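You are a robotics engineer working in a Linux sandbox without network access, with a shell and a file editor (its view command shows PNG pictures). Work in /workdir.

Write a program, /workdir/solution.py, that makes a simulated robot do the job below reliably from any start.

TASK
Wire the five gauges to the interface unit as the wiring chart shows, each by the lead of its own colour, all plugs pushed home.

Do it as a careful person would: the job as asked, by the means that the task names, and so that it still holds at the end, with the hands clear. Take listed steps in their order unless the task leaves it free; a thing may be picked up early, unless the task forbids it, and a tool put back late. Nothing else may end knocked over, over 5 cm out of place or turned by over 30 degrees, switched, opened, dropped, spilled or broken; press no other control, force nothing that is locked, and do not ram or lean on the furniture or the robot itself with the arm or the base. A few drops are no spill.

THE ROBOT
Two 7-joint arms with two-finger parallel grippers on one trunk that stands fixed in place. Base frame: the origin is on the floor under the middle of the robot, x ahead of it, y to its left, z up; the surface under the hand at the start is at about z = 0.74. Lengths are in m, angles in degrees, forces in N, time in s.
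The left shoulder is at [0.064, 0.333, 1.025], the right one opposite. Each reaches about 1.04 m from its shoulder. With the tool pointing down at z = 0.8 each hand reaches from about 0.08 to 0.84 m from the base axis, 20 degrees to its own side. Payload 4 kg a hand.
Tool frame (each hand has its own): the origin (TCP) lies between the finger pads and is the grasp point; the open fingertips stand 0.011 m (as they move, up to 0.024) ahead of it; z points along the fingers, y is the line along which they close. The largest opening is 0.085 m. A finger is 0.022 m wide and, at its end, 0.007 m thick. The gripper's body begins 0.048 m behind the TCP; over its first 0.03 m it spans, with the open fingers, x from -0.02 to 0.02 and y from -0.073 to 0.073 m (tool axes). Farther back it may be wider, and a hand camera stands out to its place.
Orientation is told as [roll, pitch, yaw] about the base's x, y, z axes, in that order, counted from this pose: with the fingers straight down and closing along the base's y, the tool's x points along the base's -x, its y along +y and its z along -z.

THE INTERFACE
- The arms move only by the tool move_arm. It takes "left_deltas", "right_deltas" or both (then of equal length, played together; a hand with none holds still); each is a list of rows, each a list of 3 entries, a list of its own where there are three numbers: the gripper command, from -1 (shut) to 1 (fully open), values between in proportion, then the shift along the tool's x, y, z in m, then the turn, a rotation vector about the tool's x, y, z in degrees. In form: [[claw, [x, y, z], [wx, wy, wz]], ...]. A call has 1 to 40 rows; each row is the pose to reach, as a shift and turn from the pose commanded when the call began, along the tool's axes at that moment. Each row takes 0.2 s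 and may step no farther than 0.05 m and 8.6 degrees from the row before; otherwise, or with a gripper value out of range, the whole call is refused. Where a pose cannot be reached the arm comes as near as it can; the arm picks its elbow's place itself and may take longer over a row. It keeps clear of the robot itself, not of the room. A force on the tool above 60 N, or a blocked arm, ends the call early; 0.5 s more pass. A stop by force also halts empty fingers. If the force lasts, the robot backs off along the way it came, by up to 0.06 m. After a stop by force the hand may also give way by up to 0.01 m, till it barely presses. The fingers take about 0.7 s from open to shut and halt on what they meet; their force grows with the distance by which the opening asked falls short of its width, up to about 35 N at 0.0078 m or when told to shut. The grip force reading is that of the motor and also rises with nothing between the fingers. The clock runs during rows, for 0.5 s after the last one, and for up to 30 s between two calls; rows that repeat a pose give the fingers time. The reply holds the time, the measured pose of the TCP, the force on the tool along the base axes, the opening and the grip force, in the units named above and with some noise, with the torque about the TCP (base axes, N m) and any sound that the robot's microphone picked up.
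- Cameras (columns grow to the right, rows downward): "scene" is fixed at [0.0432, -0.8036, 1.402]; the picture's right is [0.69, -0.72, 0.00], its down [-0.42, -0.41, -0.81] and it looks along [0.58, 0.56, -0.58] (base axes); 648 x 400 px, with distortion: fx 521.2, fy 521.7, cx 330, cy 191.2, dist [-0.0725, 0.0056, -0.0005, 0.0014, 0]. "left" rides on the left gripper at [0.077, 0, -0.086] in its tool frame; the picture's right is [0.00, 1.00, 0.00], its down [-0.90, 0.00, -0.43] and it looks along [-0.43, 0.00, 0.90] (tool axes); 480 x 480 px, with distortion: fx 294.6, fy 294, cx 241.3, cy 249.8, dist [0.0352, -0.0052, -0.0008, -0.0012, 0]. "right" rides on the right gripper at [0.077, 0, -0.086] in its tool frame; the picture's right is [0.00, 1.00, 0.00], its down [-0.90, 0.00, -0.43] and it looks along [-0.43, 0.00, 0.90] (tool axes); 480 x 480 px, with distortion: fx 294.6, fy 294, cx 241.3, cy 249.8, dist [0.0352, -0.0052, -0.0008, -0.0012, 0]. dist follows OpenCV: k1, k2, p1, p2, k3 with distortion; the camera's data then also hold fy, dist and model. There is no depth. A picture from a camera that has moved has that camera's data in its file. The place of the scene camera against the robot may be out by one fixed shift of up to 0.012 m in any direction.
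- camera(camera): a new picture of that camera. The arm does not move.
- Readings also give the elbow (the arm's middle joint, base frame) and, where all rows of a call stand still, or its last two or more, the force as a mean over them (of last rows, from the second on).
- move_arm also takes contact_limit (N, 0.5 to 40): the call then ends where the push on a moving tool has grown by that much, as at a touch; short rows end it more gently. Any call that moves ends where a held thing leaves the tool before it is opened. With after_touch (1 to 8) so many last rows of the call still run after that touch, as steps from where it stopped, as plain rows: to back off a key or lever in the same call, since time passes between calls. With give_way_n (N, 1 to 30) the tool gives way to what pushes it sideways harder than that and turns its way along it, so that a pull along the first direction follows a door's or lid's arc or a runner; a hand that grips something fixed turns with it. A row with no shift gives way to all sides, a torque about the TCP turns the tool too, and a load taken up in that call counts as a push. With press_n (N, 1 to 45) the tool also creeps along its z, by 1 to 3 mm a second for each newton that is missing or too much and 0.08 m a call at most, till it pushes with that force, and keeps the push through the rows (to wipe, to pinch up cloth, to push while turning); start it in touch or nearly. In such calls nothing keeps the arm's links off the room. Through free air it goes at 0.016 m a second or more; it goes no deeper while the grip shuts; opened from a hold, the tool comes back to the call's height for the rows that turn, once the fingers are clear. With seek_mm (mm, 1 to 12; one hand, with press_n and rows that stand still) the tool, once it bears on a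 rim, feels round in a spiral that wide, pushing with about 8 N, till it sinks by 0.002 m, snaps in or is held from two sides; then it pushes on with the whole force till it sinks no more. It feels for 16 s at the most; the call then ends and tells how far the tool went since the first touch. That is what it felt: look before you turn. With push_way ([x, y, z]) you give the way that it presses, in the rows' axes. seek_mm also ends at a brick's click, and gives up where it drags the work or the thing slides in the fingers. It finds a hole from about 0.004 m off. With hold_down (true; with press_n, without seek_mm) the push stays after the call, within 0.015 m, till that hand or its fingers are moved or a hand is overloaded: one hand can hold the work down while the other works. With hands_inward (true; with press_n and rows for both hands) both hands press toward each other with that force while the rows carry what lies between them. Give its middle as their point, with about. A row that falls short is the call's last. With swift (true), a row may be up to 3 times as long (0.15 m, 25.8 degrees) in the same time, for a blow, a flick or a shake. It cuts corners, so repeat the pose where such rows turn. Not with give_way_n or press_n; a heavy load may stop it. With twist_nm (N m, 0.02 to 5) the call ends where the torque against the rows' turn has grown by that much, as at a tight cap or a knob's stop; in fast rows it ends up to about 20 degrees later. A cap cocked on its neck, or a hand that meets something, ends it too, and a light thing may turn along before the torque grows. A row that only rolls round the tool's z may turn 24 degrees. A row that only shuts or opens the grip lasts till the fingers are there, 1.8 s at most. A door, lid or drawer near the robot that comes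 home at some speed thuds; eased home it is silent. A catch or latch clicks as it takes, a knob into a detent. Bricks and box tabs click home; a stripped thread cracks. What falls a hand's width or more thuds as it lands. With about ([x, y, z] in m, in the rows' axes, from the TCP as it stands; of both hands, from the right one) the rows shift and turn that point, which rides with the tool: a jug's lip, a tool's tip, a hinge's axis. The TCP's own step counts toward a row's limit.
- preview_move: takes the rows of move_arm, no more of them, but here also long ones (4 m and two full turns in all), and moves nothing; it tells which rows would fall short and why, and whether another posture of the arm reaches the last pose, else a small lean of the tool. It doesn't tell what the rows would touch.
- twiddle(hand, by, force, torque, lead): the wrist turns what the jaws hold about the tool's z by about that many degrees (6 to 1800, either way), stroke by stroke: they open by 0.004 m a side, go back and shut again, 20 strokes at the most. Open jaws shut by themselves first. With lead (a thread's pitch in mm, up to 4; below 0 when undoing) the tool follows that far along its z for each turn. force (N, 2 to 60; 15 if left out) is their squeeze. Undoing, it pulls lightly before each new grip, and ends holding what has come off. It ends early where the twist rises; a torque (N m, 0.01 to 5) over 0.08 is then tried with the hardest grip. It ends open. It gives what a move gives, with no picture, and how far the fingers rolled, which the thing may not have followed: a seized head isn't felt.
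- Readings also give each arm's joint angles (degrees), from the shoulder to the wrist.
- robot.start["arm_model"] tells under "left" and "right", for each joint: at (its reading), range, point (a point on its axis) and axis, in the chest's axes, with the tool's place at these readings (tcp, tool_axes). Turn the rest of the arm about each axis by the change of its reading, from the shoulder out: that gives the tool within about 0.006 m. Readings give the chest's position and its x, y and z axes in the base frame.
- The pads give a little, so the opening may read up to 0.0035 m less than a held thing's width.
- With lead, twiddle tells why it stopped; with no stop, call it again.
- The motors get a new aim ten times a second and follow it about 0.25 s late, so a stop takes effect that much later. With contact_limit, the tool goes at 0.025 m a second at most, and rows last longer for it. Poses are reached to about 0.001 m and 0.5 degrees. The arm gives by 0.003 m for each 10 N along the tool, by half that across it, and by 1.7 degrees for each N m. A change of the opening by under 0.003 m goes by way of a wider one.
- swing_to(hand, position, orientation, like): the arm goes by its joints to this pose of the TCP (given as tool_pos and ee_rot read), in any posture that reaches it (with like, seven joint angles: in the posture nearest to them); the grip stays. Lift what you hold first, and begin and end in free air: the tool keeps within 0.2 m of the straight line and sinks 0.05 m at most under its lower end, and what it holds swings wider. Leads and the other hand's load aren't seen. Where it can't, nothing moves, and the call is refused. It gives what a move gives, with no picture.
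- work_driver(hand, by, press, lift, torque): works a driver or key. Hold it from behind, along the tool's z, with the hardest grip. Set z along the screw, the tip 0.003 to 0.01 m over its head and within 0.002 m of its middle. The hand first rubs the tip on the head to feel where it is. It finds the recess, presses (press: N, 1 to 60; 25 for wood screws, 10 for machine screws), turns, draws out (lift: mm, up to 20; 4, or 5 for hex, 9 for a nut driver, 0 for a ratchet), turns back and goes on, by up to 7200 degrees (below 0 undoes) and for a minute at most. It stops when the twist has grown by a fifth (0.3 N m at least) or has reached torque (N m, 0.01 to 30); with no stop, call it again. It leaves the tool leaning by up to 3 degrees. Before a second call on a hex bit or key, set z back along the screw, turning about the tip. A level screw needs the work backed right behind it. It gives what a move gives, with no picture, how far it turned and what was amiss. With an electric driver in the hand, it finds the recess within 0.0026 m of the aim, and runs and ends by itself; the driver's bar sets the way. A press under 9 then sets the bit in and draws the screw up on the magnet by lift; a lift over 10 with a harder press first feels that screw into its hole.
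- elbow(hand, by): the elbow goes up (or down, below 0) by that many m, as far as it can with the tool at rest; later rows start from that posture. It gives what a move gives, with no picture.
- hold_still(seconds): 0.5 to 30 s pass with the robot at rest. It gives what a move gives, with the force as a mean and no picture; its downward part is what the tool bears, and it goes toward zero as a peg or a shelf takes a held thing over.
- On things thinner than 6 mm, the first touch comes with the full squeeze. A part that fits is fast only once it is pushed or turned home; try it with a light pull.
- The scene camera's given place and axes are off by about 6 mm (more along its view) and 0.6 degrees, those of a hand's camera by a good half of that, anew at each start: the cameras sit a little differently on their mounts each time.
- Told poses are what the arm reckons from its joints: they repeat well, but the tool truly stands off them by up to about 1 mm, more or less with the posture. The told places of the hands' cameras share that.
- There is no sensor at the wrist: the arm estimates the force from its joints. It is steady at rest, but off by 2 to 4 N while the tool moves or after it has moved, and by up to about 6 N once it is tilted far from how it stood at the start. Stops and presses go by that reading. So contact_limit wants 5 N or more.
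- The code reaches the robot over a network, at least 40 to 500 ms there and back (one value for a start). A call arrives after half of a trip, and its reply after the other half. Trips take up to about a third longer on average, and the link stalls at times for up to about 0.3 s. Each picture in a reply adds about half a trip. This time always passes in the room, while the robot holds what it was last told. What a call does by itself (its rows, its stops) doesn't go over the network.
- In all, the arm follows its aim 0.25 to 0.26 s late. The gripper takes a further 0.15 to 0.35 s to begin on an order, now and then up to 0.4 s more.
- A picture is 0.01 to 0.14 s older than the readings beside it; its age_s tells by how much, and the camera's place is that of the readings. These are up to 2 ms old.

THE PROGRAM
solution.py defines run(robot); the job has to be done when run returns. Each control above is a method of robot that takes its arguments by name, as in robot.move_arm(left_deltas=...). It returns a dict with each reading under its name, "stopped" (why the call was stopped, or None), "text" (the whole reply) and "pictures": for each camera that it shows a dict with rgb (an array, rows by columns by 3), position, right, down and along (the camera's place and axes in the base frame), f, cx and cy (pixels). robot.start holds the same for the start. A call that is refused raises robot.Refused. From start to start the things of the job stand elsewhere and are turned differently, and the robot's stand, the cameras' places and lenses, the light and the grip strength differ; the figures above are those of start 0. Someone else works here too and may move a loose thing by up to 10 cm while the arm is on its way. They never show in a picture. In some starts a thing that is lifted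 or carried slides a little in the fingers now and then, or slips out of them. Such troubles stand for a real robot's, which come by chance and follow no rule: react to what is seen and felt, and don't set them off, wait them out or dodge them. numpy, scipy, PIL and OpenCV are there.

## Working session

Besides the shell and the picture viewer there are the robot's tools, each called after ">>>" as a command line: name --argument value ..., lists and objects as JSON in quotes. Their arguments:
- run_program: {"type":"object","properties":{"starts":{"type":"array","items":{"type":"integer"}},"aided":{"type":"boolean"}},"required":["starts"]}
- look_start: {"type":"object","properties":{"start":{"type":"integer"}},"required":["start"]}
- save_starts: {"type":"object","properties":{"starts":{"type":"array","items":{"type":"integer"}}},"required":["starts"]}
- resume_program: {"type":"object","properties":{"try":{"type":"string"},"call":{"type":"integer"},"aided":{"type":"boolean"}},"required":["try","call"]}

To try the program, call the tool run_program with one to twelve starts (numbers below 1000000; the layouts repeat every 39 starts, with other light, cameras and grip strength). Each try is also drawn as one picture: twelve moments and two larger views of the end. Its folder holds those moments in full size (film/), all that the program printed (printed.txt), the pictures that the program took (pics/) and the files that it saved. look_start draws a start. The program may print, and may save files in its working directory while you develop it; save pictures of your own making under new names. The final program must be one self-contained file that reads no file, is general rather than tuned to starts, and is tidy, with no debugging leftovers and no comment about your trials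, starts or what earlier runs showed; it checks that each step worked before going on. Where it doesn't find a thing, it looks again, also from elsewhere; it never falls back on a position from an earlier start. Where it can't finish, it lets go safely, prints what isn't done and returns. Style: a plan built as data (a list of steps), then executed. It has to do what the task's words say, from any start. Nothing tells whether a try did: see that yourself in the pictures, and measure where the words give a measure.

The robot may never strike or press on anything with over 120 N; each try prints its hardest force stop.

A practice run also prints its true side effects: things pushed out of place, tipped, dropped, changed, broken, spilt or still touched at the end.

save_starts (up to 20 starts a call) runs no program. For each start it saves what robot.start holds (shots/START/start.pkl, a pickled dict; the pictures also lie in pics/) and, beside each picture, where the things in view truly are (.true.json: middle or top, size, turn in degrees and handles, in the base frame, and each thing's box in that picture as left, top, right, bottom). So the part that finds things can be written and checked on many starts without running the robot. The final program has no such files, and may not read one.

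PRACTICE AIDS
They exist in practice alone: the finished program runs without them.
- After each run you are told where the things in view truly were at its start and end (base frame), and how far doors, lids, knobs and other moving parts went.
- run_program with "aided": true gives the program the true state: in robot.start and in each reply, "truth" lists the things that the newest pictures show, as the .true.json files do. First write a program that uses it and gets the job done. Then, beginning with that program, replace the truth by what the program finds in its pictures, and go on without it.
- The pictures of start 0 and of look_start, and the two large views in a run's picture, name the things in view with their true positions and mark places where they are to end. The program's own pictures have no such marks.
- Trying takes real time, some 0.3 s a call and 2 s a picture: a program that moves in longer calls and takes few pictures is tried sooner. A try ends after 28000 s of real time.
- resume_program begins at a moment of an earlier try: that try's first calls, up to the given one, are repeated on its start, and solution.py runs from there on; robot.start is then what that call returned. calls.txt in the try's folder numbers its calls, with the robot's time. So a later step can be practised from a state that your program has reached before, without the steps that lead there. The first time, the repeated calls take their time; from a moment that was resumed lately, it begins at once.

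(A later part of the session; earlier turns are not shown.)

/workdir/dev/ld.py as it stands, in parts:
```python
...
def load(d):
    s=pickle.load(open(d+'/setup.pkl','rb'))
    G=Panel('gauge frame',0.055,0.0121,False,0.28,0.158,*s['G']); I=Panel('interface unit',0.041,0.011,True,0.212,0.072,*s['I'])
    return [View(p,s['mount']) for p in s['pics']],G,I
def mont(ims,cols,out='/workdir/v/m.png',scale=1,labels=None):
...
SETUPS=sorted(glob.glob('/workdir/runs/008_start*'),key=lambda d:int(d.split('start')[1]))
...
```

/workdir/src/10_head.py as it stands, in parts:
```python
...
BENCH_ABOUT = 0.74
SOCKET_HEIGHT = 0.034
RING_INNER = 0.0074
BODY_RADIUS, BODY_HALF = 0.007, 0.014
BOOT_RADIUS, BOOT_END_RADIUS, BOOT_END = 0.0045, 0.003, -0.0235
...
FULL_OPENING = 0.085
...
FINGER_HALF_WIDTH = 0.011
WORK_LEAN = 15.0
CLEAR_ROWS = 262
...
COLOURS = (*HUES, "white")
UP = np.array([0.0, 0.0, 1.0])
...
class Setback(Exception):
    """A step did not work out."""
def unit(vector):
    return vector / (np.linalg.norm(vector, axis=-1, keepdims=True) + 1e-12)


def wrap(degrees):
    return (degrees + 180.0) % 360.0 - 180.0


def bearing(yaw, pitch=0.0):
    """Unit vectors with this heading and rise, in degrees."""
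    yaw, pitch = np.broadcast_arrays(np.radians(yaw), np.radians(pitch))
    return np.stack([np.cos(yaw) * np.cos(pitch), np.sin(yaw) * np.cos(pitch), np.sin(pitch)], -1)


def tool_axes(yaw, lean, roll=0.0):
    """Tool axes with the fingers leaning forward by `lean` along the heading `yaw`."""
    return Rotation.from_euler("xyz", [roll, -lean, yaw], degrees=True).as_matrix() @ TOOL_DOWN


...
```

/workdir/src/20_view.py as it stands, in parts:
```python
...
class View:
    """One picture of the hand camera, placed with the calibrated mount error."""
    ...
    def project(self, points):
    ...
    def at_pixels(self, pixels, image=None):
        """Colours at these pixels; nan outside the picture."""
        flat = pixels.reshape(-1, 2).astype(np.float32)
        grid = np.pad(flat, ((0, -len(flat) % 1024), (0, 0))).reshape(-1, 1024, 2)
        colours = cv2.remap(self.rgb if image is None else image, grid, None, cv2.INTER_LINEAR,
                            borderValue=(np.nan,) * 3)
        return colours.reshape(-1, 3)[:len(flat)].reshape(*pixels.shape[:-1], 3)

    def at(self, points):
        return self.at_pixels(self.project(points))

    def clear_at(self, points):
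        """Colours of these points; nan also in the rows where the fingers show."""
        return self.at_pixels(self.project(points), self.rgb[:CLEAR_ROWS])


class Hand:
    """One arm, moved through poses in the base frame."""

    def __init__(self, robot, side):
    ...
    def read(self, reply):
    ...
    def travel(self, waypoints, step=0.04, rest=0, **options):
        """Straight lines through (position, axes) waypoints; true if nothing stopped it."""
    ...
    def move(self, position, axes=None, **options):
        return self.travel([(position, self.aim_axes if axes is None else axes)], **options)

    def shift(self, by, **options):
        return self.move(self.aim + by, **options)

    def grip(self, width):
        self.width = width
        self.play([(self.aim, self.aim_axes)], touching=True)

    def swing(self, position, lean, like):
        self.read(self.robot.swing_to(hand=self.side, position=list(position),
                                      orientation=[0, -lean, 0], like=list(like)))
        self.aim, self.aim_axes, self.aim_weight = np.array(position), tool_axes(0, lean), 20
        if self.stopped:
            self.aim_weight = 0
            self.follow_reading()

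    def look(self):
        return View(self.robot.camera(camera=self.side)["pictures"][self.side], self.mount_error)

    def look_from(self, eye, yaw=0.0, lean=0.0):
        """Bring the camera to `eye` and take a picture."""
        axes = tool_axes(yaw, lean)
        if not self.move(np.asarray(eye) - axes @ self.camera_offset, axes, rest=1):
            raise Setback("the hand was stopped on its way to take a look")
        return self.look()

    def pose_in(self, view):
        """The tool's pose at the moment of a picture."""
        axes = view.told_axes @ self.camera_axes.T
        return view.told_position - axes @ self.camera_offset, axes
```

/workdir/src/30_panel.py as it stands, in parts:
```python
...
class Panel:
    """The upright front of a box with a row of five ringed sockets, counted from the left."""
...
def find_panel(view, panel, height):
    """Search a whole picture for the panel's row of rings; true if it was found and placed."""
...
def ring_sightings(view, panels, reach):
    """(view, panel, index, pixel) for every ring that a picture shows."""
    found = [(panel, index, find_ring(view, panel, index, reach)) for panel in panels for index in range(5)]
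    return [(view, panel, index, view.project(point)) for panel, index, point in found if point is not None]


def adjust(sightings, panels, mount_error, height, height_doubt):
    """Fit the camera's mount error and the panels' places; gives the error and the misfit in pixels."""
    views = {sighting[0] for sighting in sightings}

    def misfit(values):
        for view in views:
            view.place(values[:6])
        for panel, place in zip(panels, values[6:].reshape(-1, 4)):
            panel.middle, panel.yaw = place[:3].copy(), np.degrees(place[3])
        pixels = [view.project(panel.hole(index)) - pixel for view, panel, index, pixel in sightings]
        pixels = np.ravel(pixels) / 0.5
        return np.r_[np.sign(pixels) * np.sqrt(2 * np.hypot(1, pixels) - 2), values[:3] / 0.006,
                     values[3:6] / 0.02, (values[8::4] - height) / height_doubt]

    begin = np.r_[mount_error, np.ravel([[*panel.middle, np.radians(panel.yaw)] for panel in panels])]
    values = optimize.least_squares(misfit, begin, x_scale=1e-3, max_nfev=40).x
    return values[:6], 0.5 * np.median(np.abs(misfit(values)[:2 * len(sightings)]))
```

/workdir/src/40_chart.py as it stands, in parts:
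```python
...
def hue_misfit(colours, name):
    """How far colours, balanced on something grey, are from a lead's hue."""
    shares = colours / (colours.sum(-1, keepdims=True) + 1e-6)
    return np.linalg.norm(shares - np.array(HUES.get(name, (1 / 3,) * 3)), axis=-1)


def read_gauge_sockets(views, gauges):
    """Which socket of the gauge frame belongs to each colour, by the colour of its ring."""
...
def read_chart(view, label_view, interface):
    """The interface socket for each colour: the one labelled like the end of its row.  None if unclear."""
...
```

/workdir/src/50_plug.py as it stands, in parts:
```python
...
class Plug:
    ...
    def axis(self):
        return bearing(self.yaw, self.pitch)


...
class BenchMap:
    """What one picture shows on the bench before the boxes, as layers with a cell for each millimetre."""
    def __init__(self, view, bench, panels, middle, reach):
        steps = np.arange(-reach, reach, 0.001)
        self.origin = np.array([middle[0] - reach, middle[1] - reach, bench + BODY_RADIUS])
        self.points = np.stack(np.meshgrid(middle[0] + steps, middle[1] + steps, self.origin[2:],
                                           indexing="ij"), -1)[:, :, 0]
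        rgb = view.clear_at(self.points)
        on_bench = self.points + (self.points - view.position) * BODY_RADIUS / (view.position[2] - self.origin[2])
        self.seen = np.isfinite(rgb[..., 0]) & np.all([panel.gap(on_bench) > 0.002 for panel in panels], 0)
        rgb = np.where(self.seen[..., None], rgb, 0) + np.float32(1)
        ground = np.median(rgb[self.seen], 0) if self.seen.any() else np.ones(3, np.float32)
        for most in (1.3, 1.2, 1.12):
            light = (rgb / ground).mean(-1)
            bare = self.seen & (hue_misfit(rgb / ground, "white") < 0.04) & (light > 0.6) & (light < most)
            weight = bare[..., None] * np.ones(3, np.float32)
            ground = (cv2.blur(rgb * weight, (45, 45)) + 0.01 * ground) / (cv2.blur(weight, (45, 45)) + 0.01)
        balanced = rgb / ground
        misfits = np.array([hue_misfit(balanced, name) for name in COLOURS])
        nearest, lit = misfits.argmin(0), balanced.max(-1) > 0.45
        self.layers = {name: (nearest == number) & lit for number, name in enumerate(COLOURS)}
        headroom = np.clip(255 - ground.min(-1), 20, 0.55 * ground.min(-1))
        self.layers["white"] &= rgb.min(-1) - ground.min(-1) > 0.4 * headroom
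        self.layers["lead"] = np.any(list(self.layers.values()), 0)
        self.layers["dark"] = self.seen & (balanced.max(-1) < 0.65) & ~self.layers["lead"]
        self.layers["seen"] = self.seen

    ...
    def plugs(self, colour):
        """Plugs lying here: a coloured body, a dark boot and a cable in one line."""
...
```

View /workdir/v/m.png

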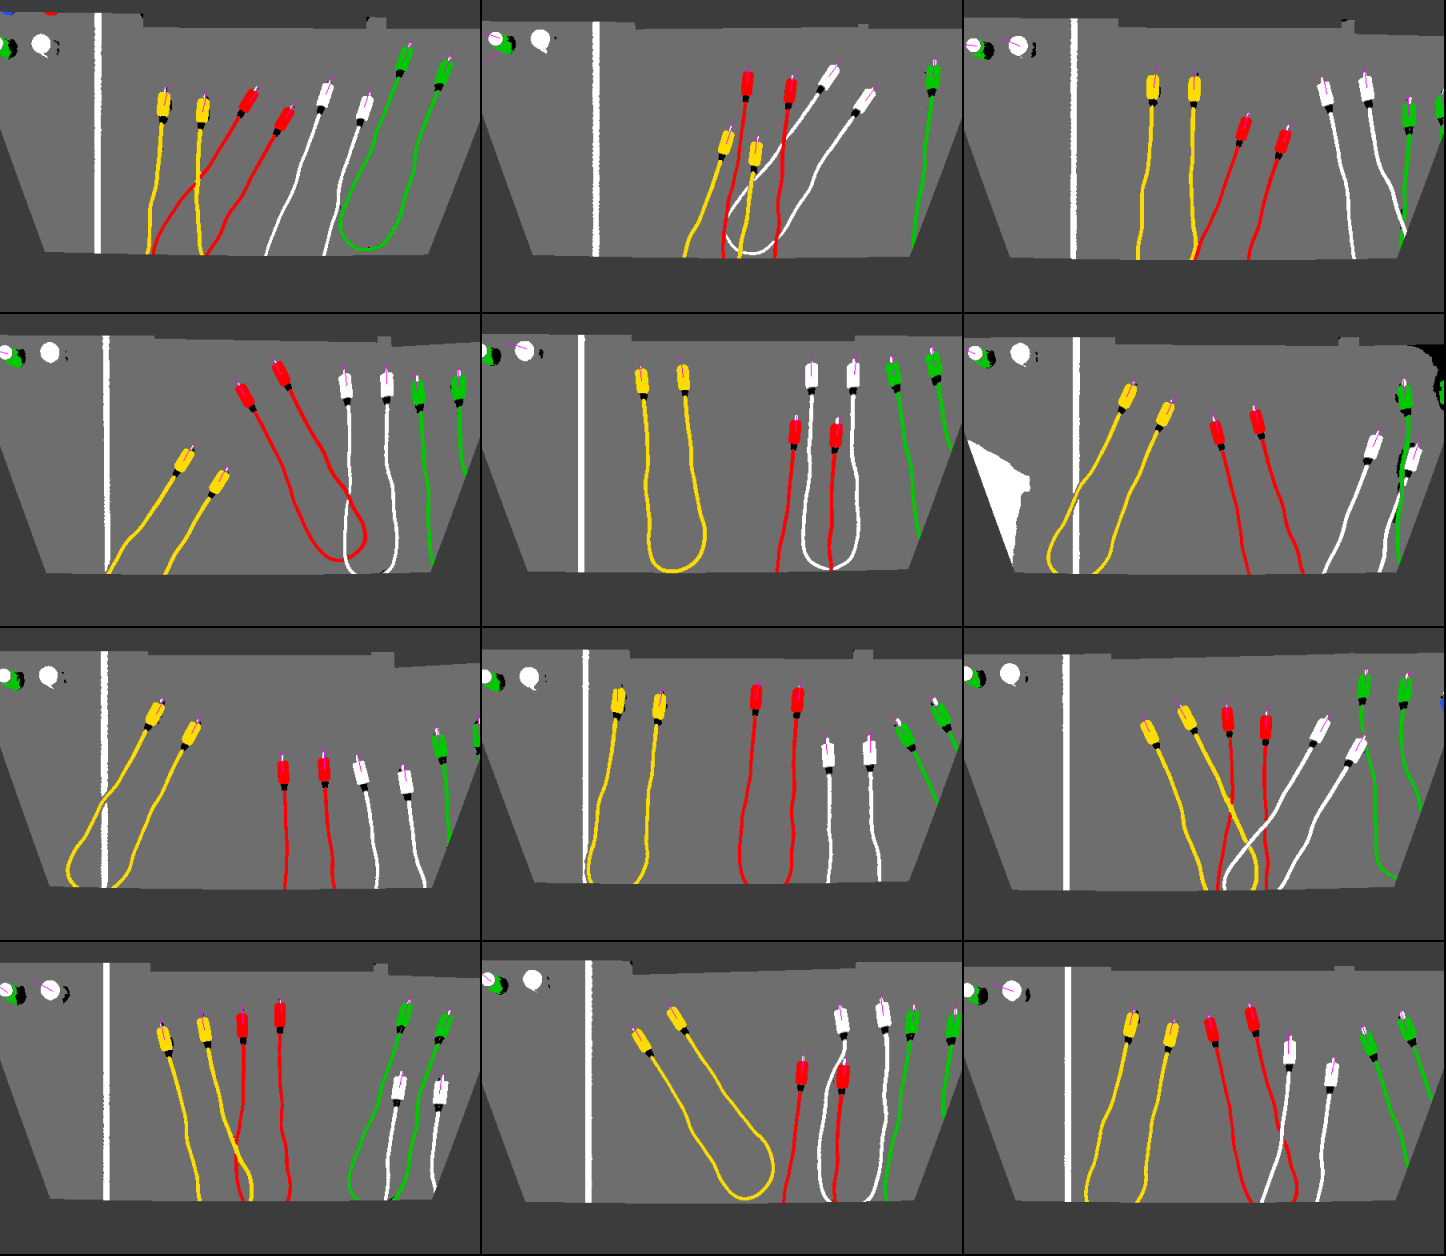

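```bash
cd /workdir && python3 - <<'EOF'
s=open('src/50_plug.py').read()
old=s[s.index("        rgb = np.where(self.seen[..., None], rgb, 0)"):s.index("            weight = bare")]
new='''        nearest_seen = ndimage.distance_transform_edt(~self.seen, return_distances=False, return_indices=True)
        rgb = np.nan_to_num(rgb[tuple(nearest_seen)]).clip(1, 255)
        ground = cv2.medianBlur(rgb.astype(np.uint8), 71).astype(np.float32)
        for _ in range(2):
            light = (rgb / ground).mean(-1)
            bare = self.seen & (hue_misfit(rgb / ground, "white") < 0.04) & (light > 0.7) & (light < 1.15)
'''
s=s.replace(old,new)
s+='''def outline(view, middles, axes):
    """Pixels on the edges of plugs seen from behind, their outward normals, and which edges are the boot's."""
    middles, axes = middles[:, None], axes[:, None]
    eye = view.position - middles
    near = unit(eye - axes * (eye * axes).sum(-1, keepdims=True))
    side = np.cross(axes, near)
    edges = [  # from and to, as (along, radius, angle from the side that faces the camera)
        (False, (-0.012, BODY_RADIUS, 87), (0.012, BODY_RADIUS, 87), 10),
        (False, (0.012, BODY_RADIUS, -87), (-0.012, BODY_RADIUS, -87), 10),
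        (False, (BODY_HALF, BODY_RADIUS, 65), (BODY_HALF, BODY_RADIUS, -65), 12),
        (True, (BOOT_END, BOOT_END_RADIUS, 85), (-BODY_HALF, BOOT_RADIUS, 85), 6),
        (True, (-BODY_HALF, BOOT_RADIUS, 70), (-BODY_HALF, BOOT_RADIUS, -70), 10),
        (True, (-BODY_HALF, BOOT_RADIUS, -85), (BOOT_END, BOOT_END_RADIUS, -85), 6),
    ]
    pixels, normals, on_boot = [], [], []
    for boot, begin, end, count in edges:
        along, radius, angle = np.linspace(begin, end, count).T[..., None]
        angle = np.radians(angle)
        line = view.project(middles + along * axes + radius * (np.cos(angle) * near + np.sin(angle) * side))
        pixels.append(line)
        normals.append(unit(np.gradient(line, axis=1))[..., ::-1] * (-1, 1))
        on_boot += [boot] * count
    return np.hstack(pixels), np.hstack(normals), np.array(on_boot)


def fit_plug(view, plug, freedoms):
    """Move a plug till its outline lies on the picture's edges.

    Each freedom is the farthest change (x, y, z, yaw, pitch) to try in one respect, to either side.
    """
    pose = np.r_[plug.middle, plug.yaw, plug.pitch]
    for count, span, blur in ((15, 1.0, 2.0), (9, 0.25, 1.2), (9, 0.08, 0.8)):
        trials = np.array(list(itertools.product(np.linspace(-span, span, count), repeat=len(freedoms))))
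        poses = pose + trials @ np.array(freedoms)
        pixels, normals, on_boot = outline(view, poses[:, :3], bearing(poses[:, 3], poses[:, 4]))
        step = np.nan_to_num(np.log((view.at_pixels(pixels + blur * normals) + 25)
                                    / (view.at_pixels(pixels - blur * normals) + 25)))
        strength = np.where(on_boot, step.max(-1).clip(0), np.abs(step).max(-1))
        scores = (strength / (strength + 0.4)).mean(1)
        pose = poses[scores.argmax()]
    return Plug(plug.colour, pose[:3], wrap(pose[3]), pose[4], scores.max())


'''
open('src/50_plug.py','w').write(s)
EOF
cat >> dev/ld.py <<'EOF'
def draw_fit(v,p,half=50,sc=4):
    px,nr,b=outline(v,p.middle[None],p.axis[None]); c=np.rint(px[0].mean(0)).astype(int)
    g=np.arange(-half,half,1/sc); im=np.nan_to_num(v.at_pixels(np.dstack(np.meshgrid(g+c[0],g+c[1])))).astype(np.uint8)
    for q,n in zip(px[0],nr[0]):
        a=(q-c+half)*sc; cv2.line(im,tuple(np.rint(a).astype(int).tolist()),tuple(np.rint(a+n*3).astype(int).tolist()),(255,0,255),1)
    return im
EOF
python3 -c "
exec(open('dev/ld.py').read())
V,G,I=load(SETUPS[0]); mount=pickle.load(open(SETUPS[0]+'/setup.pkl','rb'))['mount']
ims=[]
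for f in 'abd':
    s=pickle.load(open('runs/005_start0/%s.pkl'%f,'rb')); v=View(s['pic'],mount)
    m=BenchMap(v,0.74,(G,I),v.position+[0.06,0,0],0.1)
    for c in COLOURS:
        for p in m.plugs(c):
            t=time.time(); q=fit_plug(v,p,[np.r_[0.005*p.axis,0,0],np.r_[0.004*bearing(p.yaw+90),0,0],(0,0,0,14,0)]); print(f,p,q,time.time()-t); ims.append(draw_fit(v,q,60,3))
mont(ims,4)
"
```

```text
a Plug(colour='red', middle=array([ 0.5946, -0.2145,  0.747 ]), yaw=-30.0, pitch=0.0, score=np.float64(1.0)) Plug(colour='red', middle=array([ 0.5933, -0.212 ,  0.747 ]), yaw=np.float64(-30.28), pitch=np.float64(0.0), score=np.float32(0.53245115)) 0.05474448204040527
a Plug(colour='red', middle=array([ 0.6186, -0.1685,  0.747 ]), yaw=-30.0, pitch=0.0, score=np.float64(0.7250000000000001)) Plug(colour='red', middle=array([ 0.6167, -0.1663,  0.747 ]), yaw=np.float64(-31.155), pitch=np.float64(0.0), score=np.float32(0.43402976)) 0.05411934852600098
a Plug(colour='red', middle=array([ 0.6126, -0.1565,  0.747 ]), yaw=78.0, pitch=0.0, score=np.float64(0.45674603174603173)) Plug(colour='red', middle=array([ 0.612 , -0.1601,  0.747 ]), yaw=np.float64(95.5), pitch=np.float64(0.0), score=np.float32(0.12498094)) 0.054572343826293945
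a Plug(colour='white', middle=array([ 0.6106, -0.3145,  0.747 ]), yaw=-12.0, pitch=0.0, score=np.float64(0.9375)) Plug(colour='white', middle=array([ 0.6071, -0.3137,  0.747 ]), yaw=np.float64(-17.72), pitch=np.float64(0.0), score=np.float32(0.61368674)) 0.05349421501159668
a Plug(colour='white', middle=array([ 0.6266, -0.2625,  0.747 ]), yaw=-12.0, pitch=0.0, score=np.float64(0.9375)) Plug(colour='white', middle=array([ 0.6231, -0.2635,  0.747 ]), yaw=np.float64(-17.125), pitch=np.float64(0.0), score=np.float32(0.59971)) 0.055051326751708984
b Plug(colour='red', middle=array([ 0.5935, -0.2121,  0.747 ]), yaw=-30.0, pitch=0.0, score=np.float64(1.0)) Plug(colour='red', middle=array([ 0.5932, -0.212 ,  0.747 ]), yaw=np.float64(-30.560000000000002), pitch=np.float64(0.0), score=np.float32(0.5303486)) 0.054534196853637695
b Plug(colour='red', middle=array([ 0.6155, -0.1621,  0.747 ]), yaw=96.0, pitch=0.0, score=np.float64(0.6388888888888888)) Plug(colour='red', middle=array([ 0.6181, -0.167 ,  0.747 ]), yaw=np.float64(109.505), pitch=np.float64(0.0), score=np.float32(0.10732845)) 0.05666041374206543
b Plug(colour='red', middle=array([ 0.6275, -0.1721,  0.747 ]), yaw=12.0, pitch=0.0, score=np.float64(0.633994708994709)) Plug(colour='red', middle=array([ 0.6241, -0.1711,  0.747 ]), yaw=np.float64(0.0), pitch=np.float64(0.0), score=np.float32(0.115422316)) 0.059911489486694336
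d Plug(colour='red', middle=array([ 0.5963, -0.2086,  0.747 ]), yaw=120.0, pitch=0.0, score=np.float64(0.7119047619047618)) Plug(colour='red', middle=array([ 0.5946, -0.2129,  0.747 ]), yaw=np.float64(134.62), pitch=np.float64(0.0), score=np.float32(0.13787973)) 0.05202651023864746
d Plug(colour='green', middle=array([ 0.6703, -0.3626,  0.747 ]), yaw=-18.0, pitch=0.0, score=np.float64(0.9625)) Plug(colour='green', middle=array([ 0.6687, -0.3629,  0.747 ]), yaw=np.float64(-18.875), pitch=np.float64(0.0), score=np.float32(0.44119605)) 0.053678274154663086
d Plug(colour='white', middle=array([ 0.6123, -0.3166,  0.747 ]), yaw=-12.0, pitch=0.0, score=np.float64(1.0)) Plug(colour='white', middle=array([ 0.6111, -0.3162,  0.747 ]), yaw=np.float64(-9.125), pitch=np.float64(0.0), score=np.float32(0.6125754)) 0.05555367469787598
```

View /workdir/v/m.png

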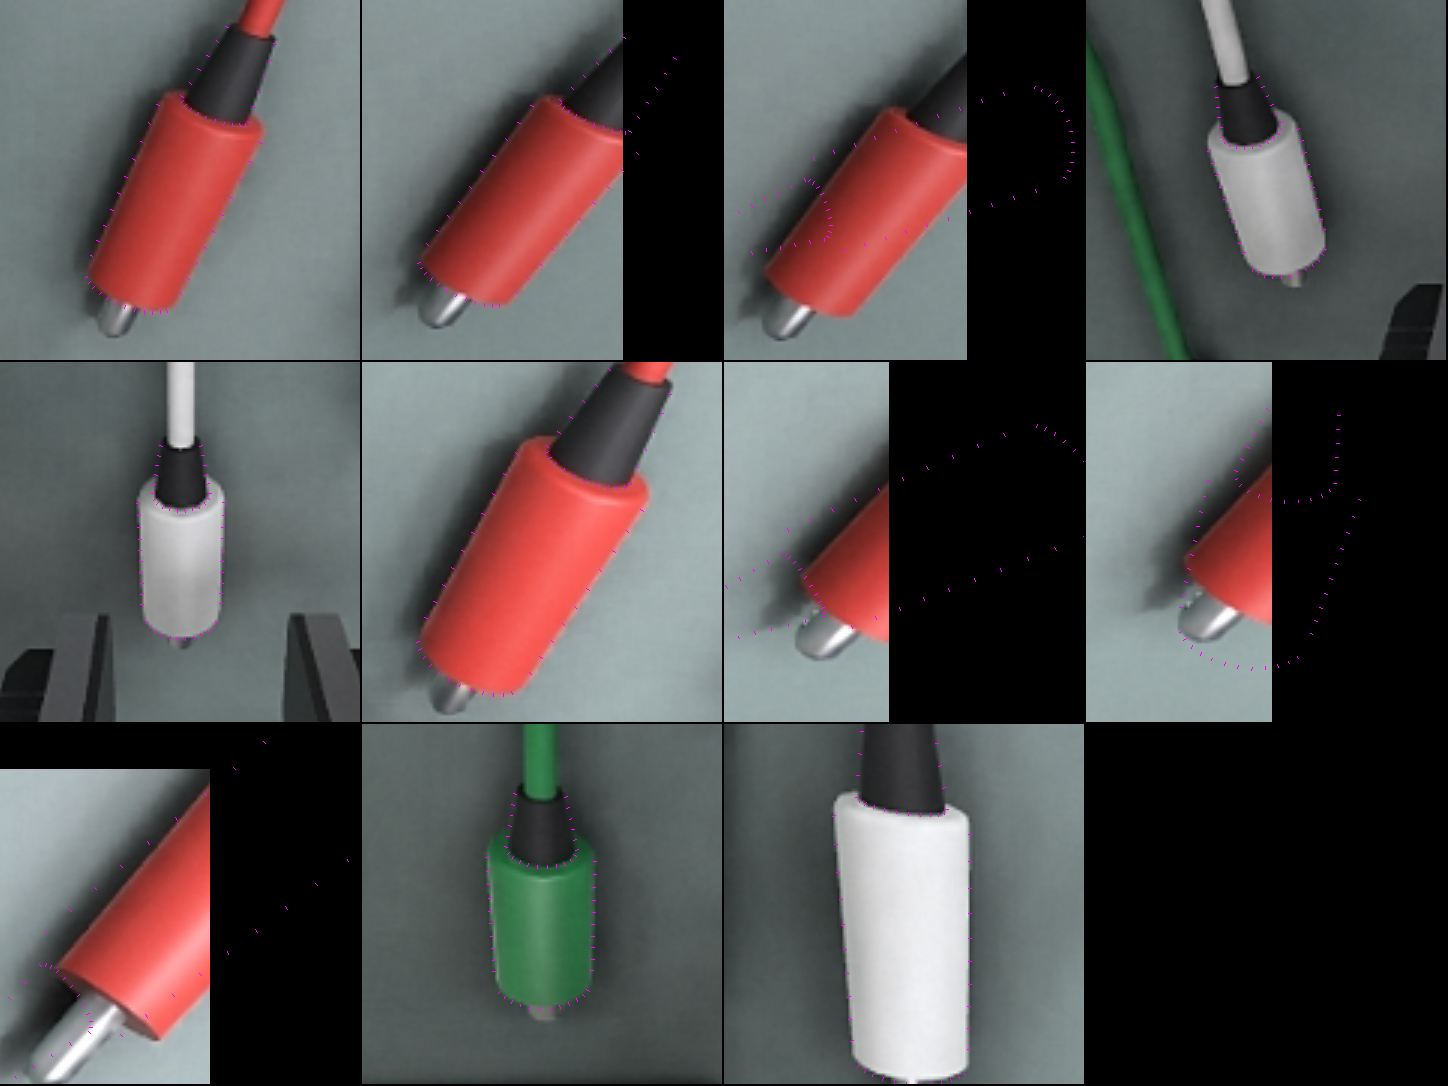

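```bash
cd /workdir && cut -c1-220 runs/005_start0/printed.txt | head -50; python3 -c "
import json,glob
names={}
for f in glob.glob('/workdir/shots/*/pics/*.true.json'):
    for t in json.load(open(f))['things']: names[t['name']]=t
for n,t in names.items():
    if 'plug' not in n and 'lead' not in n: print(str(t)[:330])
"
```

```text
[29.5, 50.7, 22.9, 50.6, -37.0, 74.5, -107.4]
above 17.6 [ 0.6    -0.4595  0.789 ] [0.0, 0.2, 0.0] F [-0.2  0.4  0.5] open 0.014 0.0 None []
touch 24.1 [ 0.6003 -0.4604  0.7654] [0.0, 0.1, 0.0] F [0.4 1.  0.7] open 0.014 0.0 stopped in row 29 (right hand): the force on the tool changed by as much as was asked; the commanded pose now lies on the row's line, as
still 25.2 [ 0.6005 -0.4604  0.7654] [0.0, 0.1, 0.0] F [0.3 1.  1. ] open 0.014 0.0 None []
above 26.2 [ 0.5994 -0.4594  0.78  ] [0.1, -15.3, 0.1] F [0.5 0.4 0.9] open 0.014 0.1 None []
touch15 30.2 [ 0.5991 -0.4605  0.7676] [0.1, -15.3, 0.1] F [-0.6  1.1  1.8] open 0.014 0.0 stopped in row 16 (right hand): the force on the tool changed by as much as was asked; the commanded pose now lies on the row's l
still 31.3 [ 0.5993 -0.4605  0.7677] [0.1, -15.3, 0.1] F [-0.2  1.2  1.4] open 0.014 0.0 None []
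down 36.5 [ 0.6164 -0.2574  0.7673] [0.3, -14.9, -17.1] F [0.3 2.7 1.7] open 0.026 0.1 None []
grip 38.1 [ 0.6164 -0.2575  0.7677] [0.0, -15.3, -17.1] F [0.3 0.4 1.9] open 0.014 35.3 None []
    white plug [0.622, -0.259, 0.747] -107.0 90
    white plug [0.607, -0.309, 0.747] -107.0 90
    gauge frame [0.756, -0.172, 0.819] -90.0 0
pre 40.8 [ 0.6779 -0.2826  0.7941] [0.1, -14.9, -0.1] F [-0.4  2.1  1.4] open 0.014 34.7 None []
pre 41.7 [ 0.6772 -0.2819  0.7959] [0.2, -14.9, -0.2] F [0.3 1.9 1.7] open 0.014 35.1 None []
    white plug [0.683, -0.281, 0.775] -90.0 90
    white plug [0.611, -0.312, 0.747] -99.0 90
    gauge frame [0.756, -0.172, 0.819] -90.0 0
left 52.6 [ 0.6649 -0.1707  0.8105] [-0.2, -20.3, -75.1] F [-1.1  0.4  0.9] open 0.0852 0.0 None []
in0 54.0 [ 0.6821 -0.2823  0.7951] [0.2, -14.9, -0.2] F [-0.3  1.2  1.8] open 0.014 34.7 None []
in1 55.3 [ 0.6839 -0.282   0.7953] [0.2, -14.9, -0.2] F [-0.4  1.4  1.9] open 0.014 34.5 None []
in2 56.5 [ 0.6855 -0.2829  0.7952] [0.1, -14.9, -0.3] F [-0.9 -0.9  1.6] open 0.014 34.6 None []
in3 58.0 [ 0.6869 -0.2829  0.7951] [0.0, -14.7, 0.0] F [-2.6 -1.5  2.1] open 0.014 34.6 None []
in4 59.2 [ 0.6878 -0.2828  0.7954] [0.0, -14.6, 0.0] F [-3.2 -2.1  3. ] open 0.014 35.0 None []
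in5 60.5 [ 0.6892 -0.2827  0.7953] [0.0, -14.5, 0.0] F [-6.2 -2.1  4.1] open 0.014 35.0 None []
in6 61.7 [ 0.6899 -0.2827  0.7955] [0.0, -14.4, -0.1] F [-8.8 -2.2  4.1] open 0.014 34.9 None []
in7 63.0 [ 0.6907 -0.2825  0.7953] [0.0, -14.3, -0.1] F [-11.4  -2.    5.5] open 0.014 35.0 None []
in8 64.2 [ 0.6934 -0.2827  0.7953] [0.0, -14.4, -0.1] F [-8.8 -2.1  4.2] open 0.014 35.3 None ['heard: snap']
in9 65.4 [ 0.6949 -0.2827  0.7952] [0.0, -14.3, 0.0] F [-10.5  -2.5   4.4] open 0.014 34.1 None []
in10 66.7 [ 0.6951 -0.2828  0.7951] [0.0, -14.1, 0.0] F [-13.7  -2.4   5.2] open 0.014 34.4 None []
in11 68.0 [ 0.6953 -0.2828  0.795 ] [0.0, -13.8, 0.0] F [-16.4  -1.9   6.4] open 0.014 35.1 None []
    white plug [0.7, -0.282, 0.774] -90.0 90
    white plug [0.612, -0.314, 0.747] -97.0 90
    gauge frame [0.756, -0.172, 0.819] -90.0 0
out0 69.7 [ 0.6953 -0.2828  0.795 ] [0.0, -13.8, 0.0] F [-16.3  -1.8   6.3] open 0.014 35.2 None []
out1 71.0 [ 0.6953 -0.2828  0.7949] [0.0, -13.9, 0.0] F [-13.9  -1.8   5.4] open 0.014 34.5 None []
out2 72.2 [ 0.6952 -0.2828  0.7949] [0.0, -14.1, 0.0] F [-10.9  -1.8   4.7] open 0.014 35.1 None []
out3 73.4 [ 0.6952 -0.2828  0.7948] [0.0, -14.2, 0.0] F [-9.4 -1.   4.5] open 0.014 34.7 None []
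out4 74.7 [ 0.6951 -0.2828  0.7948] [0.0, -14.2, 0.0] F [-8.  -1.7  4. ] open 0.014 35.0 None []
out5 75.9 [ 0.6951 -0.2828  0.7947] [0.0, -14.4, 0.0] F [-5.3 -1.5  3.5] open 0.014 34.7 None []
out6 77.2 [ 0.695  -0.2828  0.7947] [0.0, -14.5, 0.0] F [-3.9 -0.7  3. ] open 0.014 35.0 None []
out7 78.4 [ 0.695  -0.2828  0.7947] [0.0, -14.6, 0.0] F [-2.5 -1.1  2.5] open 0.014 34.3 None []
out8 79.7 [ 0.6948 -0.2831  0.7948] [0.0, -14.8, 0.0] F [ 0.4 -1.5  1.4] open 0.014 34.6 None []
out9 80.9 [ 0.6947 -0.2831  0.7947] [0.0, -15.0, 0.0] F [ 3.3 -1.4  0.9] open 0.014 34.6 None []
    white plug [0.7, -0.282, 0.774] -90.0 91
    white plug [0.612, -0.314, 0.747] -97.0 90
    gauge frame [0.756, -0.172, 0.819] -90.0 0
{'name': 'white lamp module', 'centre': [0.679, 0.085, 0.75], 'size': [0.022, 0.022, 0.02], 'yaw': 90.0, 'tilt': 0, 'foot_top_z': [0.74, 0.76], 'box': [341, 311, 349, 329]}
{'name': 'interface unit', 'centre': [0.74, -0.554, 0.776], 'size': [0.212, 0.084, 0.072], 'yaw': -89.0, 'tilt': 0, 'foot_top_z': [0.74, 0.812], 'box': [-11, 375, -2, 397]}
{'name': 'gauge frame', 'centre': [0.749, -0.172, 0.819], 'size': [0.28, 0.084, 0.158], 'yaw': -90.0, 'tilt': 0, 'foot_top_z': [0.74, 0.898], 'box': [92, 298, 302, 428]}
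```

```bash
cd /workdir && python3 - <<'EOF'
s=open('src/10_head.py').read()
s=s.rstrip('\n')+'''


def best_fit(rate, begin, freedoms, first_count=15):
    """Coarse-to-fine search for the best rated pose; each freedom is the farthest change to try.

    `rate` takes poses and the half-width in pixels across which to feel for edges.
    """
    pose = np.asarray(begin, float)
    for count, span, blur in ((first_count, 1.0, 2.0), (9, 0.25, 1.2), (9, 0.08, 0.8)):
        trials = np.array(list(itertools.product(np.linspace(-span, span, count), repeat=len(freedoms))))
        poses = pose + trials @ np.array(freedoms)
        scores = rate(poses, blur)
        pose = poses[scores.argmax()]
    return pose, float(scores.max())


'''
open('src/10_head.py','w').write(s)

s=open('src/20_view.py').read()
s=s.replace('''        return self.at_pixels(self.project(points), self.rgb[:CLEAR_ROWS])
''','''        return self.at_pixels(self.project(points), self.rgb[:CLEAR_ROWS])

    def edge(self, pixels, across):
        """By what ratio each colour brightens across these pixels, as a logarithm."""
        return np.nan_to_num(np.log((self.at_pixels(pixels + across) + 25) / (self.at_pixels(pixels - across) + 25)))
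''')
open('src/20_view.py','w').write(s)

s=open('src/50_plug.py').read()
s=s[:s.index('def fit_plug')]+'''def fit_plug(view, plug, freedoms):
    """Move a plug, within freedoms of (x, y, z, yaw, pitch), till its outline lies on the picture's edges."""
    def rate(poses, blur):
        pixels, normals, on_boot = outline(view, poses[:, :3], bearing(poses[:, 3], poses[:, 4]))
        step = view.edge(pixels, blur * normals)
        strength = np.where(on_boot, step.max(-1).clip(0), np.abs(step).max(-1))
        return (strength / (strength + 0.4)).mean(1)

    pose, score = best_fit(rate, [*plug.middle, plug.yaw, plug.pitch], freedoms)
    return Plug(plug.colour, pose[:3], wrap(pose[3]), pose[4], score)


'''
open('src/50_plug.py','w').write(s)

s=open('src/30_panel.py').read()
s=s.replace('''def adjust(sightings, panels, mount_error, height, height_doubt):
    """Fit the camera's mount error and the panels' places; gives the error and the misfit in pixels."""
    views = {sighting[0] for sighting in sightings}
''','''def finger_sighting(view, position, axes):
    """(view, point, column): a point on the seam of the shut fingers, and where it shows before a light ground."""
    across, along = np.meshgrid(np.arange(-0.028, 0.028, 0.0002), np.arange(0.008, 0.02, 0.001))
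    strip = position + np.dstack([0 * across + FINGER_HALF_WIDTH, across, along]) @ axes.T
    light = view.at(strip).max(-1)
    dark = np.median(light < np.percentile(light, (5, 80)).mean(), 0)
    seam = position + axes @ (FINGER_HALF_WIDTH, 0, along.mean())
    offset = across.min() + 0.0001 * np.convolve(dark, dark).argmax()
    return view, seam, view.project(seam + offset * axes[:, 1])[0]


def adjust(sightings, fingers, panels, mount_error, height, height_doubt):
    """Fit the camera's mount error and the panels' places; gives the error and the misfit in pixels."""
    finger_view, seam, seam_column = fingers
    views = {finger_view, *(sighting[0] for sighting in sightings)}
''')
s=s.replace('''values[3:6] / 0.02, (values[8::4] - height) / height_doubt]''','''values[3:6] / 0.02, (values[8::4] - height) / height_doubt,
                     (finger_view.project(seam)[0] - seam_column) / 0.1]''')
s=s.rstrip('\n')+'''


def check_panel(view, panel):
    """How far to the right and inward the panel's rings show from their known place, and how clearly."""
    spokes = np.tile(panel.spokes(20), (2, 1))
    signs = np.repeat([1.0, -1.0], 20) * (-1 if panel.dark_rings else 1)
    rims = np.repeat([RING_INNER, panel.ring_outer], 20)[:, None] * spokes
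    points = np.array([panel.hole(index) + rims for index in range(5)])
    across = unit(view.project(points + 0.001 * spokes) - view.project(points)) * signs[:, None]

    def rate(shifts, blur):
        moved = points + (shifts @ [panel.right, panel.inward])[:, None, None]
        strength = view.edge(view.project(moved), blur * across).max(-1).clip(0)
        return np.sqrt(np.prod(np.split(strength / (strength + 0.3), 2, -1), 0)).mean((1, 2))

    return best_fit(rate, (0, 0), 0.012 * np.eye(2), 25)


'''
open('src/30_panel.py','w').write(s)
EOF
cat > src/70_job.py <<'EOF'
# ---------------------------------------------------------------- the job

@dataclass(eq=False)
class Step:
    """One plug of a lead and the socket that it belongs in."""
    colour: str
    panel: Panel
    index: int
    tries: int = 0
    done: bool = False

    @property
    def hole(self):
        return self.panel.hole(self.index)

    def __str__(self):
        return f"{self.colour} plug into socket {self.index + 1} of the {self.panel.name}"


class Job:
    def __init__(self, robot):
        self.hand, self.idle_hand = Hand(robot, "right"), Hand(robot, "left")
        self.gauges = Panel("gauge frame", 0.055, 0.0121, False, 0.28, 0.158)
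        self.interface = Panel("interface unit", 0.041, 0.011, True, 0.212, 0.072)
        self.panels = (self.gauges, self.interface)
        self.bench, self.bench_doubt = BENCH_ABOUT, 0.01
        self.sightings, self.fingers = [], None
        self.steps = []

    def make_room(self):
        self.idle_hand.move([0.33, 0.30, 1.10], tool_axes(20, 0))
        self.hand.move([0.52, -0.35, 1.02], tool_axes(0, 50))
        self.hand.swing([0.52, -0.35, 1.02], 50, [-76, 31, -96, 133, -76, -35, -93])

    def calibrate(self):
        self.hand.mount_error, misfit = adjust(self.sightings, self.fingers, self.panels, self.hand.mount_error,
                                               self.bench + SOCKET_HEIGHT, self.bench_doubt)
        return misfit

    def sight_fingers(self):
        self.hand.grip(0.0)
        view = self.hand.look()
        self.fingers = finger_sighting(view, *self.hand.pose_in(view))
        self.hand.width = FULL_OPENING

    def locate_boxes(self):
        hand = self.hand
        view = hand.look_from([0.31, -0.35, 1.04], 0, 35)
        if not all(find_panel(view, panel, self.bench + SOCKET_HEIGHT) for panel in self.panels):
            raise Setback("the sockets were not found")
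        self.sightings = ring_sightings(view, self.panels, 0.006)
        self.close_views = {panel: [] for panel in self.panels}
        for panel, yaw, lean, distance in ((self.gauges, 0, 15, 0.25), (self.gauges, -35, 35, 0.24),
                                           (self.gauges, 35, 35, 0.24), (self.interface, 35, 35, 0.24),
                                           (self.interface, -35, 35, 0.24), (self.interface, 0, 20, 0.2)):
            view = hand.look_from(panel.middle - distance * bearing(panel.yaw + yaw, lean - 73), panel.yaw + yaw, lean)
            self.close_views[panel].append(view)
            self.sightings += ring_sightings(view, self.panels, 0.013)
            self.calibrate()

    def make_plan(self):
        view = self.hand.look_from(self.interface.middle - 0.13 * self.interface.inward + 0.23 * UP, 0, 55)
        channels = read_chart(view, self.close_views[self.interface][-1], self.interface)
        if channels is None:
            raise Setback("the chart could not be read")
        sockets = read_gauge_sockets(self.close_views[self.gauges], self.gauges)
        self.steps = [Step(colour, panel, places[colour]) for colour in COLOURS
                      for panel, places in ((self.gauges, sockets), (self.interface, channels))]

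    def survey(self):
        self.hand.width = FULL_OPENING
        self.maps, self.loose = [], []
        middle = (self.gauges.hole(0) + self.interface.hole(4)) / 2
        eyes = [np.array([middle[0] - 0.19, middle[1] + side, self.bench + 0.37]) for side in (-0.16, 0.16)]
        for eye in sorted(eyes, key=lambda eye: np.linalg.norm(eye - self.hand.aim)):
            self.maps.append(BenchMap(self.hand.look_from(eye), self.bench, self.panels, eye, 0.3))
        found = [plug for area in self.maps for colour in COLOURS for plug in area.plugs(colour)]
        for plug in sorted(found, key=lambda plug: -plug.score):
            same = [other for other in self.loose if other.colour == plug.colour]
            wanted = sum(step.colour == plug.colour and not step.done for step in self.steps)
            if len(same) < wanted and all(np.linalg.norm(plug.middle - other.middle) > 0.013 for other in same):
                self.loose.append(plug)

    def feel_bench(self):
        hand = self.hand
        self.survey()
        area = self.maps[-1]
        gap = np.min([panel.gap(area.points) for panel in self.panels], 0)
        room = ndimage.distance_transform_edt(area.seen & ~area.layers["lead"] & ~area.layers["dark"])
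        spot = area.points.reshape(-1, 3)[(room.clip(0, 30) * (gap > 0.05) - 50 * np.abs(gap - 0.1)
                                           - 20 * np.abs(area.points[..., 1] - hand.aim[1])).argmax()]
        hand.width = 2 * BODY_RADIUS
        hand.move([*spot[:2], self.bench + TIP_DROP + 0.022], tool_axes(0, WORK_LEAN), rest=1)
        if hand.shift(-0.045 * UP, step=0.002, contact_limit=6):
            raise Setback("the bench was not felt")
        hand.shift(-0.002 * UP, rest=2, touching=True)
        self.bench, self.bench_doubt = hand.position[2] - TIP_DROP, 0.0003
        hand.shift(0.06 * UP)
        self.calibrate()

    def choose(self):
        for colour in ("white", "green", "red", "blue", "yellow"):
            steps = sorted((s for s in self.steps if s.colour == colour and not s.done and s.tries < 3), key=lambda s: s.hole[1])
            plugs = sorted((p for p in self.loose if p.colour == colour), key=lambda p: p.middle[1])
            pairs = list(zip(steps, plugs))
            if pairs:
                return min(pairs, key=lambda pair: np.linalg.norm(pair[0].hole - pair[1].middle))
        return None, None

    def grasp_pose(self, plug):
        position = plug.middle - GRIP_BEHIND * bearing(plug.yaw)
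        return np.array([*position[:2], self.bench + TIP_DROP + 0.0003]), tool_axes(plug.yaw, WORK_LEAN)

    def sight_plug(self, plug, height):
        position, axes = self.grasp_pose(plug)
        self.hand.move(position + height * UP, axes, rest=1)
        view = self.hand.look()
        area = BenchMap(view, self.bench, self.panels, plug.middle, 0.09)
        near = [other for other in area.plugs(plug.colour) if np.linalg.norm(other.middle - plug.middle) < 0.02]
        if not near:
            raise Setback("the plug is no longer where it lay")
        plug = near[0]
        return fit_plug(view, plug, [(*0.006 * plug.axis, 0, 0), (*0.004 * bearing(plug.yaw + 90), 0, 0), (0, 0, 0, 14, 0)])

    def pick_up(self, plug):
        hand = self.hand
        hand.width = 0.024
        position, axes = self.grasp_pose(plug)
        hand.move(position + 0.17 * UP, axes)
        plug = self.sight_plug(plug, 0.085)
        position, axes = self.grasp_pose(plug)
        hand.move(position + 0.022 * UP, axes, rest=1)
        plug = fit_plug(hand.look(), plug, [(*0.005 * plug.axis, 0, 0), (*0.003 * bearing(plug.yaw + 90), 0, 0), (0, 0, 0, 8, 0)])
        if plug.score < 0.25:
            raise Setback("the plug is no longer where it lay")
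        position, axes = self.grasp_pose(plug)
        hand.travel([(position + 0.016 * UP, axes), (position, axes)], step=0.004, rest=1, contact_limit=8)
        hand.grip(0.0)
        if abs(hand.opening - 2 * BODY_RADIUS) > 0.0015:
            raise Setback("the fingers did not close on the plug alone")
        self.held = plug.colour, hand.axes.T @ (plug.middle - hand.position), hand.axes.T @ plug.axis
        self.sight_held()

    def sight_held(self):
        view = self.hand.look()
        position, axes = self.hand.pose_in(view)
        colour, offset, axis = self.held
        axis = axes @ (axis * (1, 0, 1))
        plug = Plug(colour, position + axes @ (offset * (1, 0, 1)), np.degrees(np.arctan2(axis[1], axis[0])), np.degrees(np.arcsin(axis[2])))
        plug = fit_plug(view, plug, [(*0.006 * plug.axis, 0, 0), (*0.002 * axes[:, 1], 0, 0), (0, 0, 0, 0, 18)])
        if plug.score < 0.2 or self.hand.opening < 0.008:
            raise Setback("the plug is not in the fingers")
        self.held = colour, axes.T @ (plug.middle - position), axes.T @ plug.axis
        return view

    def socket_pose(self, step):
        _, offset, axis = self.held
        axes = tool_axes(step.panel.yaw, np.degrees(np.arcsin(axis[2])))
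        return step.hole - BODY_HALF * step.panel.inward - axes @ offset, axes

    def plug_in(self, step):
        hand, inward = self.hand, step.panel.inward
        home, axes = self.socket_pose(step)
        lifted = np.array([*hand.aim[:2], home[2] + 0.028])
        back = max(0.0, 0.08 - (home - lifted) @ inward)
        if not hand.travel([(lifted, hand.aim_axes), (lifted - back * inward, hand.aim_axes),
                            (home - 0.08 * inward + 0.028 * UP, axes), (home - 0.022 * inward + 0.022 * UP, axes)], step=0.025, rest=2):
            raise Setback("the plug was lost on the way")
        view = self.sight_held()
        check_panel(view, step.panel)
        home, axes = self.socket_pose(step)
        hand.travel([(home - 0.02 * inward, axes), (home - 0.012 * inward, axes)], step=0.01, rest=2)
        self.sight_held()
        hand.move(home - 0.003 * inward, step=0.002, rest=1, touching=True)
        if (home - hand.position) @ inward > 0.0072:
            hand.move(home - 0.02 * inward)
            raise Setback("the pin missed the hole")
        hand.move(home + 0.009 * inward, step=0.002, rest=1, touching=True)
        hand.move(hand.position - 0.003 * inward, step=0.004, rest=1, touching=True)
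        hand.grip(0.024)
        hand.shift(0.03 * UP - 0.008 * inward, rest=1)
        hand.look()
        step.done = True

    def withdraw(self):
        self.hand.shift([-0.03, 0, max(0, self.bench + 0.2 - self.hand.aim[2])])

    def wire(self):
        for _ in range(16):
            self.survey()
            step, plug = self.choose()
            if step is None:
                break
            step.tries += 1
            try:
                self.pick_up(plug)
                self.plug_in(step)
            except Setback as setback:
                print(step, setback)
                if self.hand.width == 0 and self.hand.opening > 0.003 and self.hand.aim[2] > self.bench + 0.04:
                    self.hand.shift([-0.05, 0, 0])
                    self.hand.move([*self.hand.aim[:2], self.bench + TIP_DROP + 0.003], contact_limit=6)
                self.hand.grip(0.024)
            self.withdraw()


def run(robot):
    job = Job(robot)
    for action in (job.make_room, job.sight_fingers, job.locate_boxes, job.make_plan, job.feel_bench, job.wire):
        action()
EOF
cat > dev/wrap.py <<'EOF'


# ======== dev wrapper
import pickle as _pk, sys as _sys, traceback as _tb
_run=run
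def run(robot):
    np.set_printoptions(precision=4,suppress=True,linewidth=250,legacy='1.25')
    L=open('log.txt','w'); st=dict(n=0,pic=0,t=0,job=None)
    def log(*a): print(*a,file=L,flush=True)
    def caller():
        f=_sys._getframe(2); names=[]
        while f:
            if isinstance(f.f_locals.get('self'),Job) and f.f_code.co_name!='w': names.append(f.f_code.co_name)
            f=f.f_back
        return names[0] if names else '?'
    class Proxy:
        start=robot.start; Refused=robot.Refused
        def __getattr__(s,name):
            fn=getattr(robot,name)
            def call(**k):
                r=fn(**k); st['n']+=1; who=caller()
                if name=='camera':
                    j=st['job']; pic=dict(r['pictures'][k['camera']]); rgb=pic.pop('rgb')
                    pic['png']=cv2.imencode('.png',np.asarray(rgb))[1]
                    _pk.dump(dict(pic=pic,truth=r.get('truth'),mount=j.hand.mount_error,bench=j.bench,panels=[(p.middle,p.yaw) for p in j.panels],held=getattr(j,'held',None),
                        pose=(j.hand.position,j.hand.axes),done=[(x.colour,j.panels.index(x.panel),x.index,x.done) for x in j.steps]),open('p%03d_%s.pkl'%(st['pic'],who),'wb'))
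                    log('#%d PIC %d %s'%(st['n'],st['pic'],who)); st['pic']+=1
                    for t in r.get('truth') or []:
                        d=np.array(t.get('centre',[0,0,0]))-j.hand.position
                        if t['name'].endswith('plug') and np.linalg.norm(d[:2])<0.025 and d[2]>-0.12: log('      TRUE',t['name'],t['centre'],t['yaw']+90,t['tilt'],'in hand',(j.hand.axes.T@d*1e3).round(1))
                else:
                    st['t']=r.get('time')
                    log('#%d %s t=%s'%(st['n'],who,r.get('time')),r['right_tool_pos'],r['right_ee_rot'],'F',r['right_wrist_force'],'o',r['right_opening'],(r['stopped'] or '')[:110],*[l for l in r['text'].split('\n') if l.startswith('heard')],r.get('heard') or '')
                return r
            return call
    def spy(owner,name,show=lambda a,r:r):
        f=owner[name] if isinstance(owner,dict) else getattr(owner,name)
        def w(*a,**k):
            try: r=f(*a,**k)
            except Setback as e: log('  !!',name,e); raise
            log('  >',name,show(a,r)); return r
        if isinstance(owner,dict): owner[name]=w
        else: setattr(owner,name,w)
    Plug.__repr__=lambda p:'%s%s y%.1f p%.1f s%.2f'%(p.colour,p.middle,p.yaw,p.pitch,p.score)
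    Step.__repr__=Step.__str__
    g=globals()
    for n in ('fit_plug','check_panel','read_chart'): spy(g,n)
    spy(g,'finger_sighting',lambda a,r:r[2])
    init=Job.__init__
    def ini(s,r): st['job']=s; init(s,r)
    Job.__init__=ini
    shows=dict(calibrate=lambda a,r:(round(r,2),a[0].hand.mount_error,[(p.middle,round(p.yaw,1)) for p in a[0].panels],round(a[0].bench,4)),
      survey=lambda a,r:a[0].loose, sight_held=lambda a,r:((a[0].held[1]*1e3).round(1),round(np.degrees(np.arcsin(a[0].held[2][2])),1)))
    for n in ('calibrate','survey','sight_held','choose','pick_up','plug_in','tug','is_home','push_home','lay_down','shift_plug','inspect','relocate'):
        if hasattr(Job,n): spy(Job,n,shows.get(n,lambda a,r:r))
    try: _run(Proxy())
    except Exception: log(_tb.format_exc()); print(_tb.format_exc()[-600:])
    print('t',st['t'],'pics',st['pic'],'done',sum(s.done for s in st['job'].steps))
EOF
sed -i 's/^WORK_LEAN = 15.0/WORK_LEAN = 15.0\nTIP_DROP = 0.0274\nGRIP_BEHIND = 0.008/' src/10_head.py
cat > mk.sh <<'EOF'
#!/bin/bash
cd /workdir; if [ "$1" = final ]; then cat src/*.py > solution.py; else cat src/*.py dev/wrap.py > solution.py; fi; python3 -m py_compile solution.py && wc -l solution.py
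EOF
chmod +x mk.sh; ./mk.sh; python3 -c "import numpy; print(numpy.__version__)"
```

```text
835 solution.py
2.3.5
```

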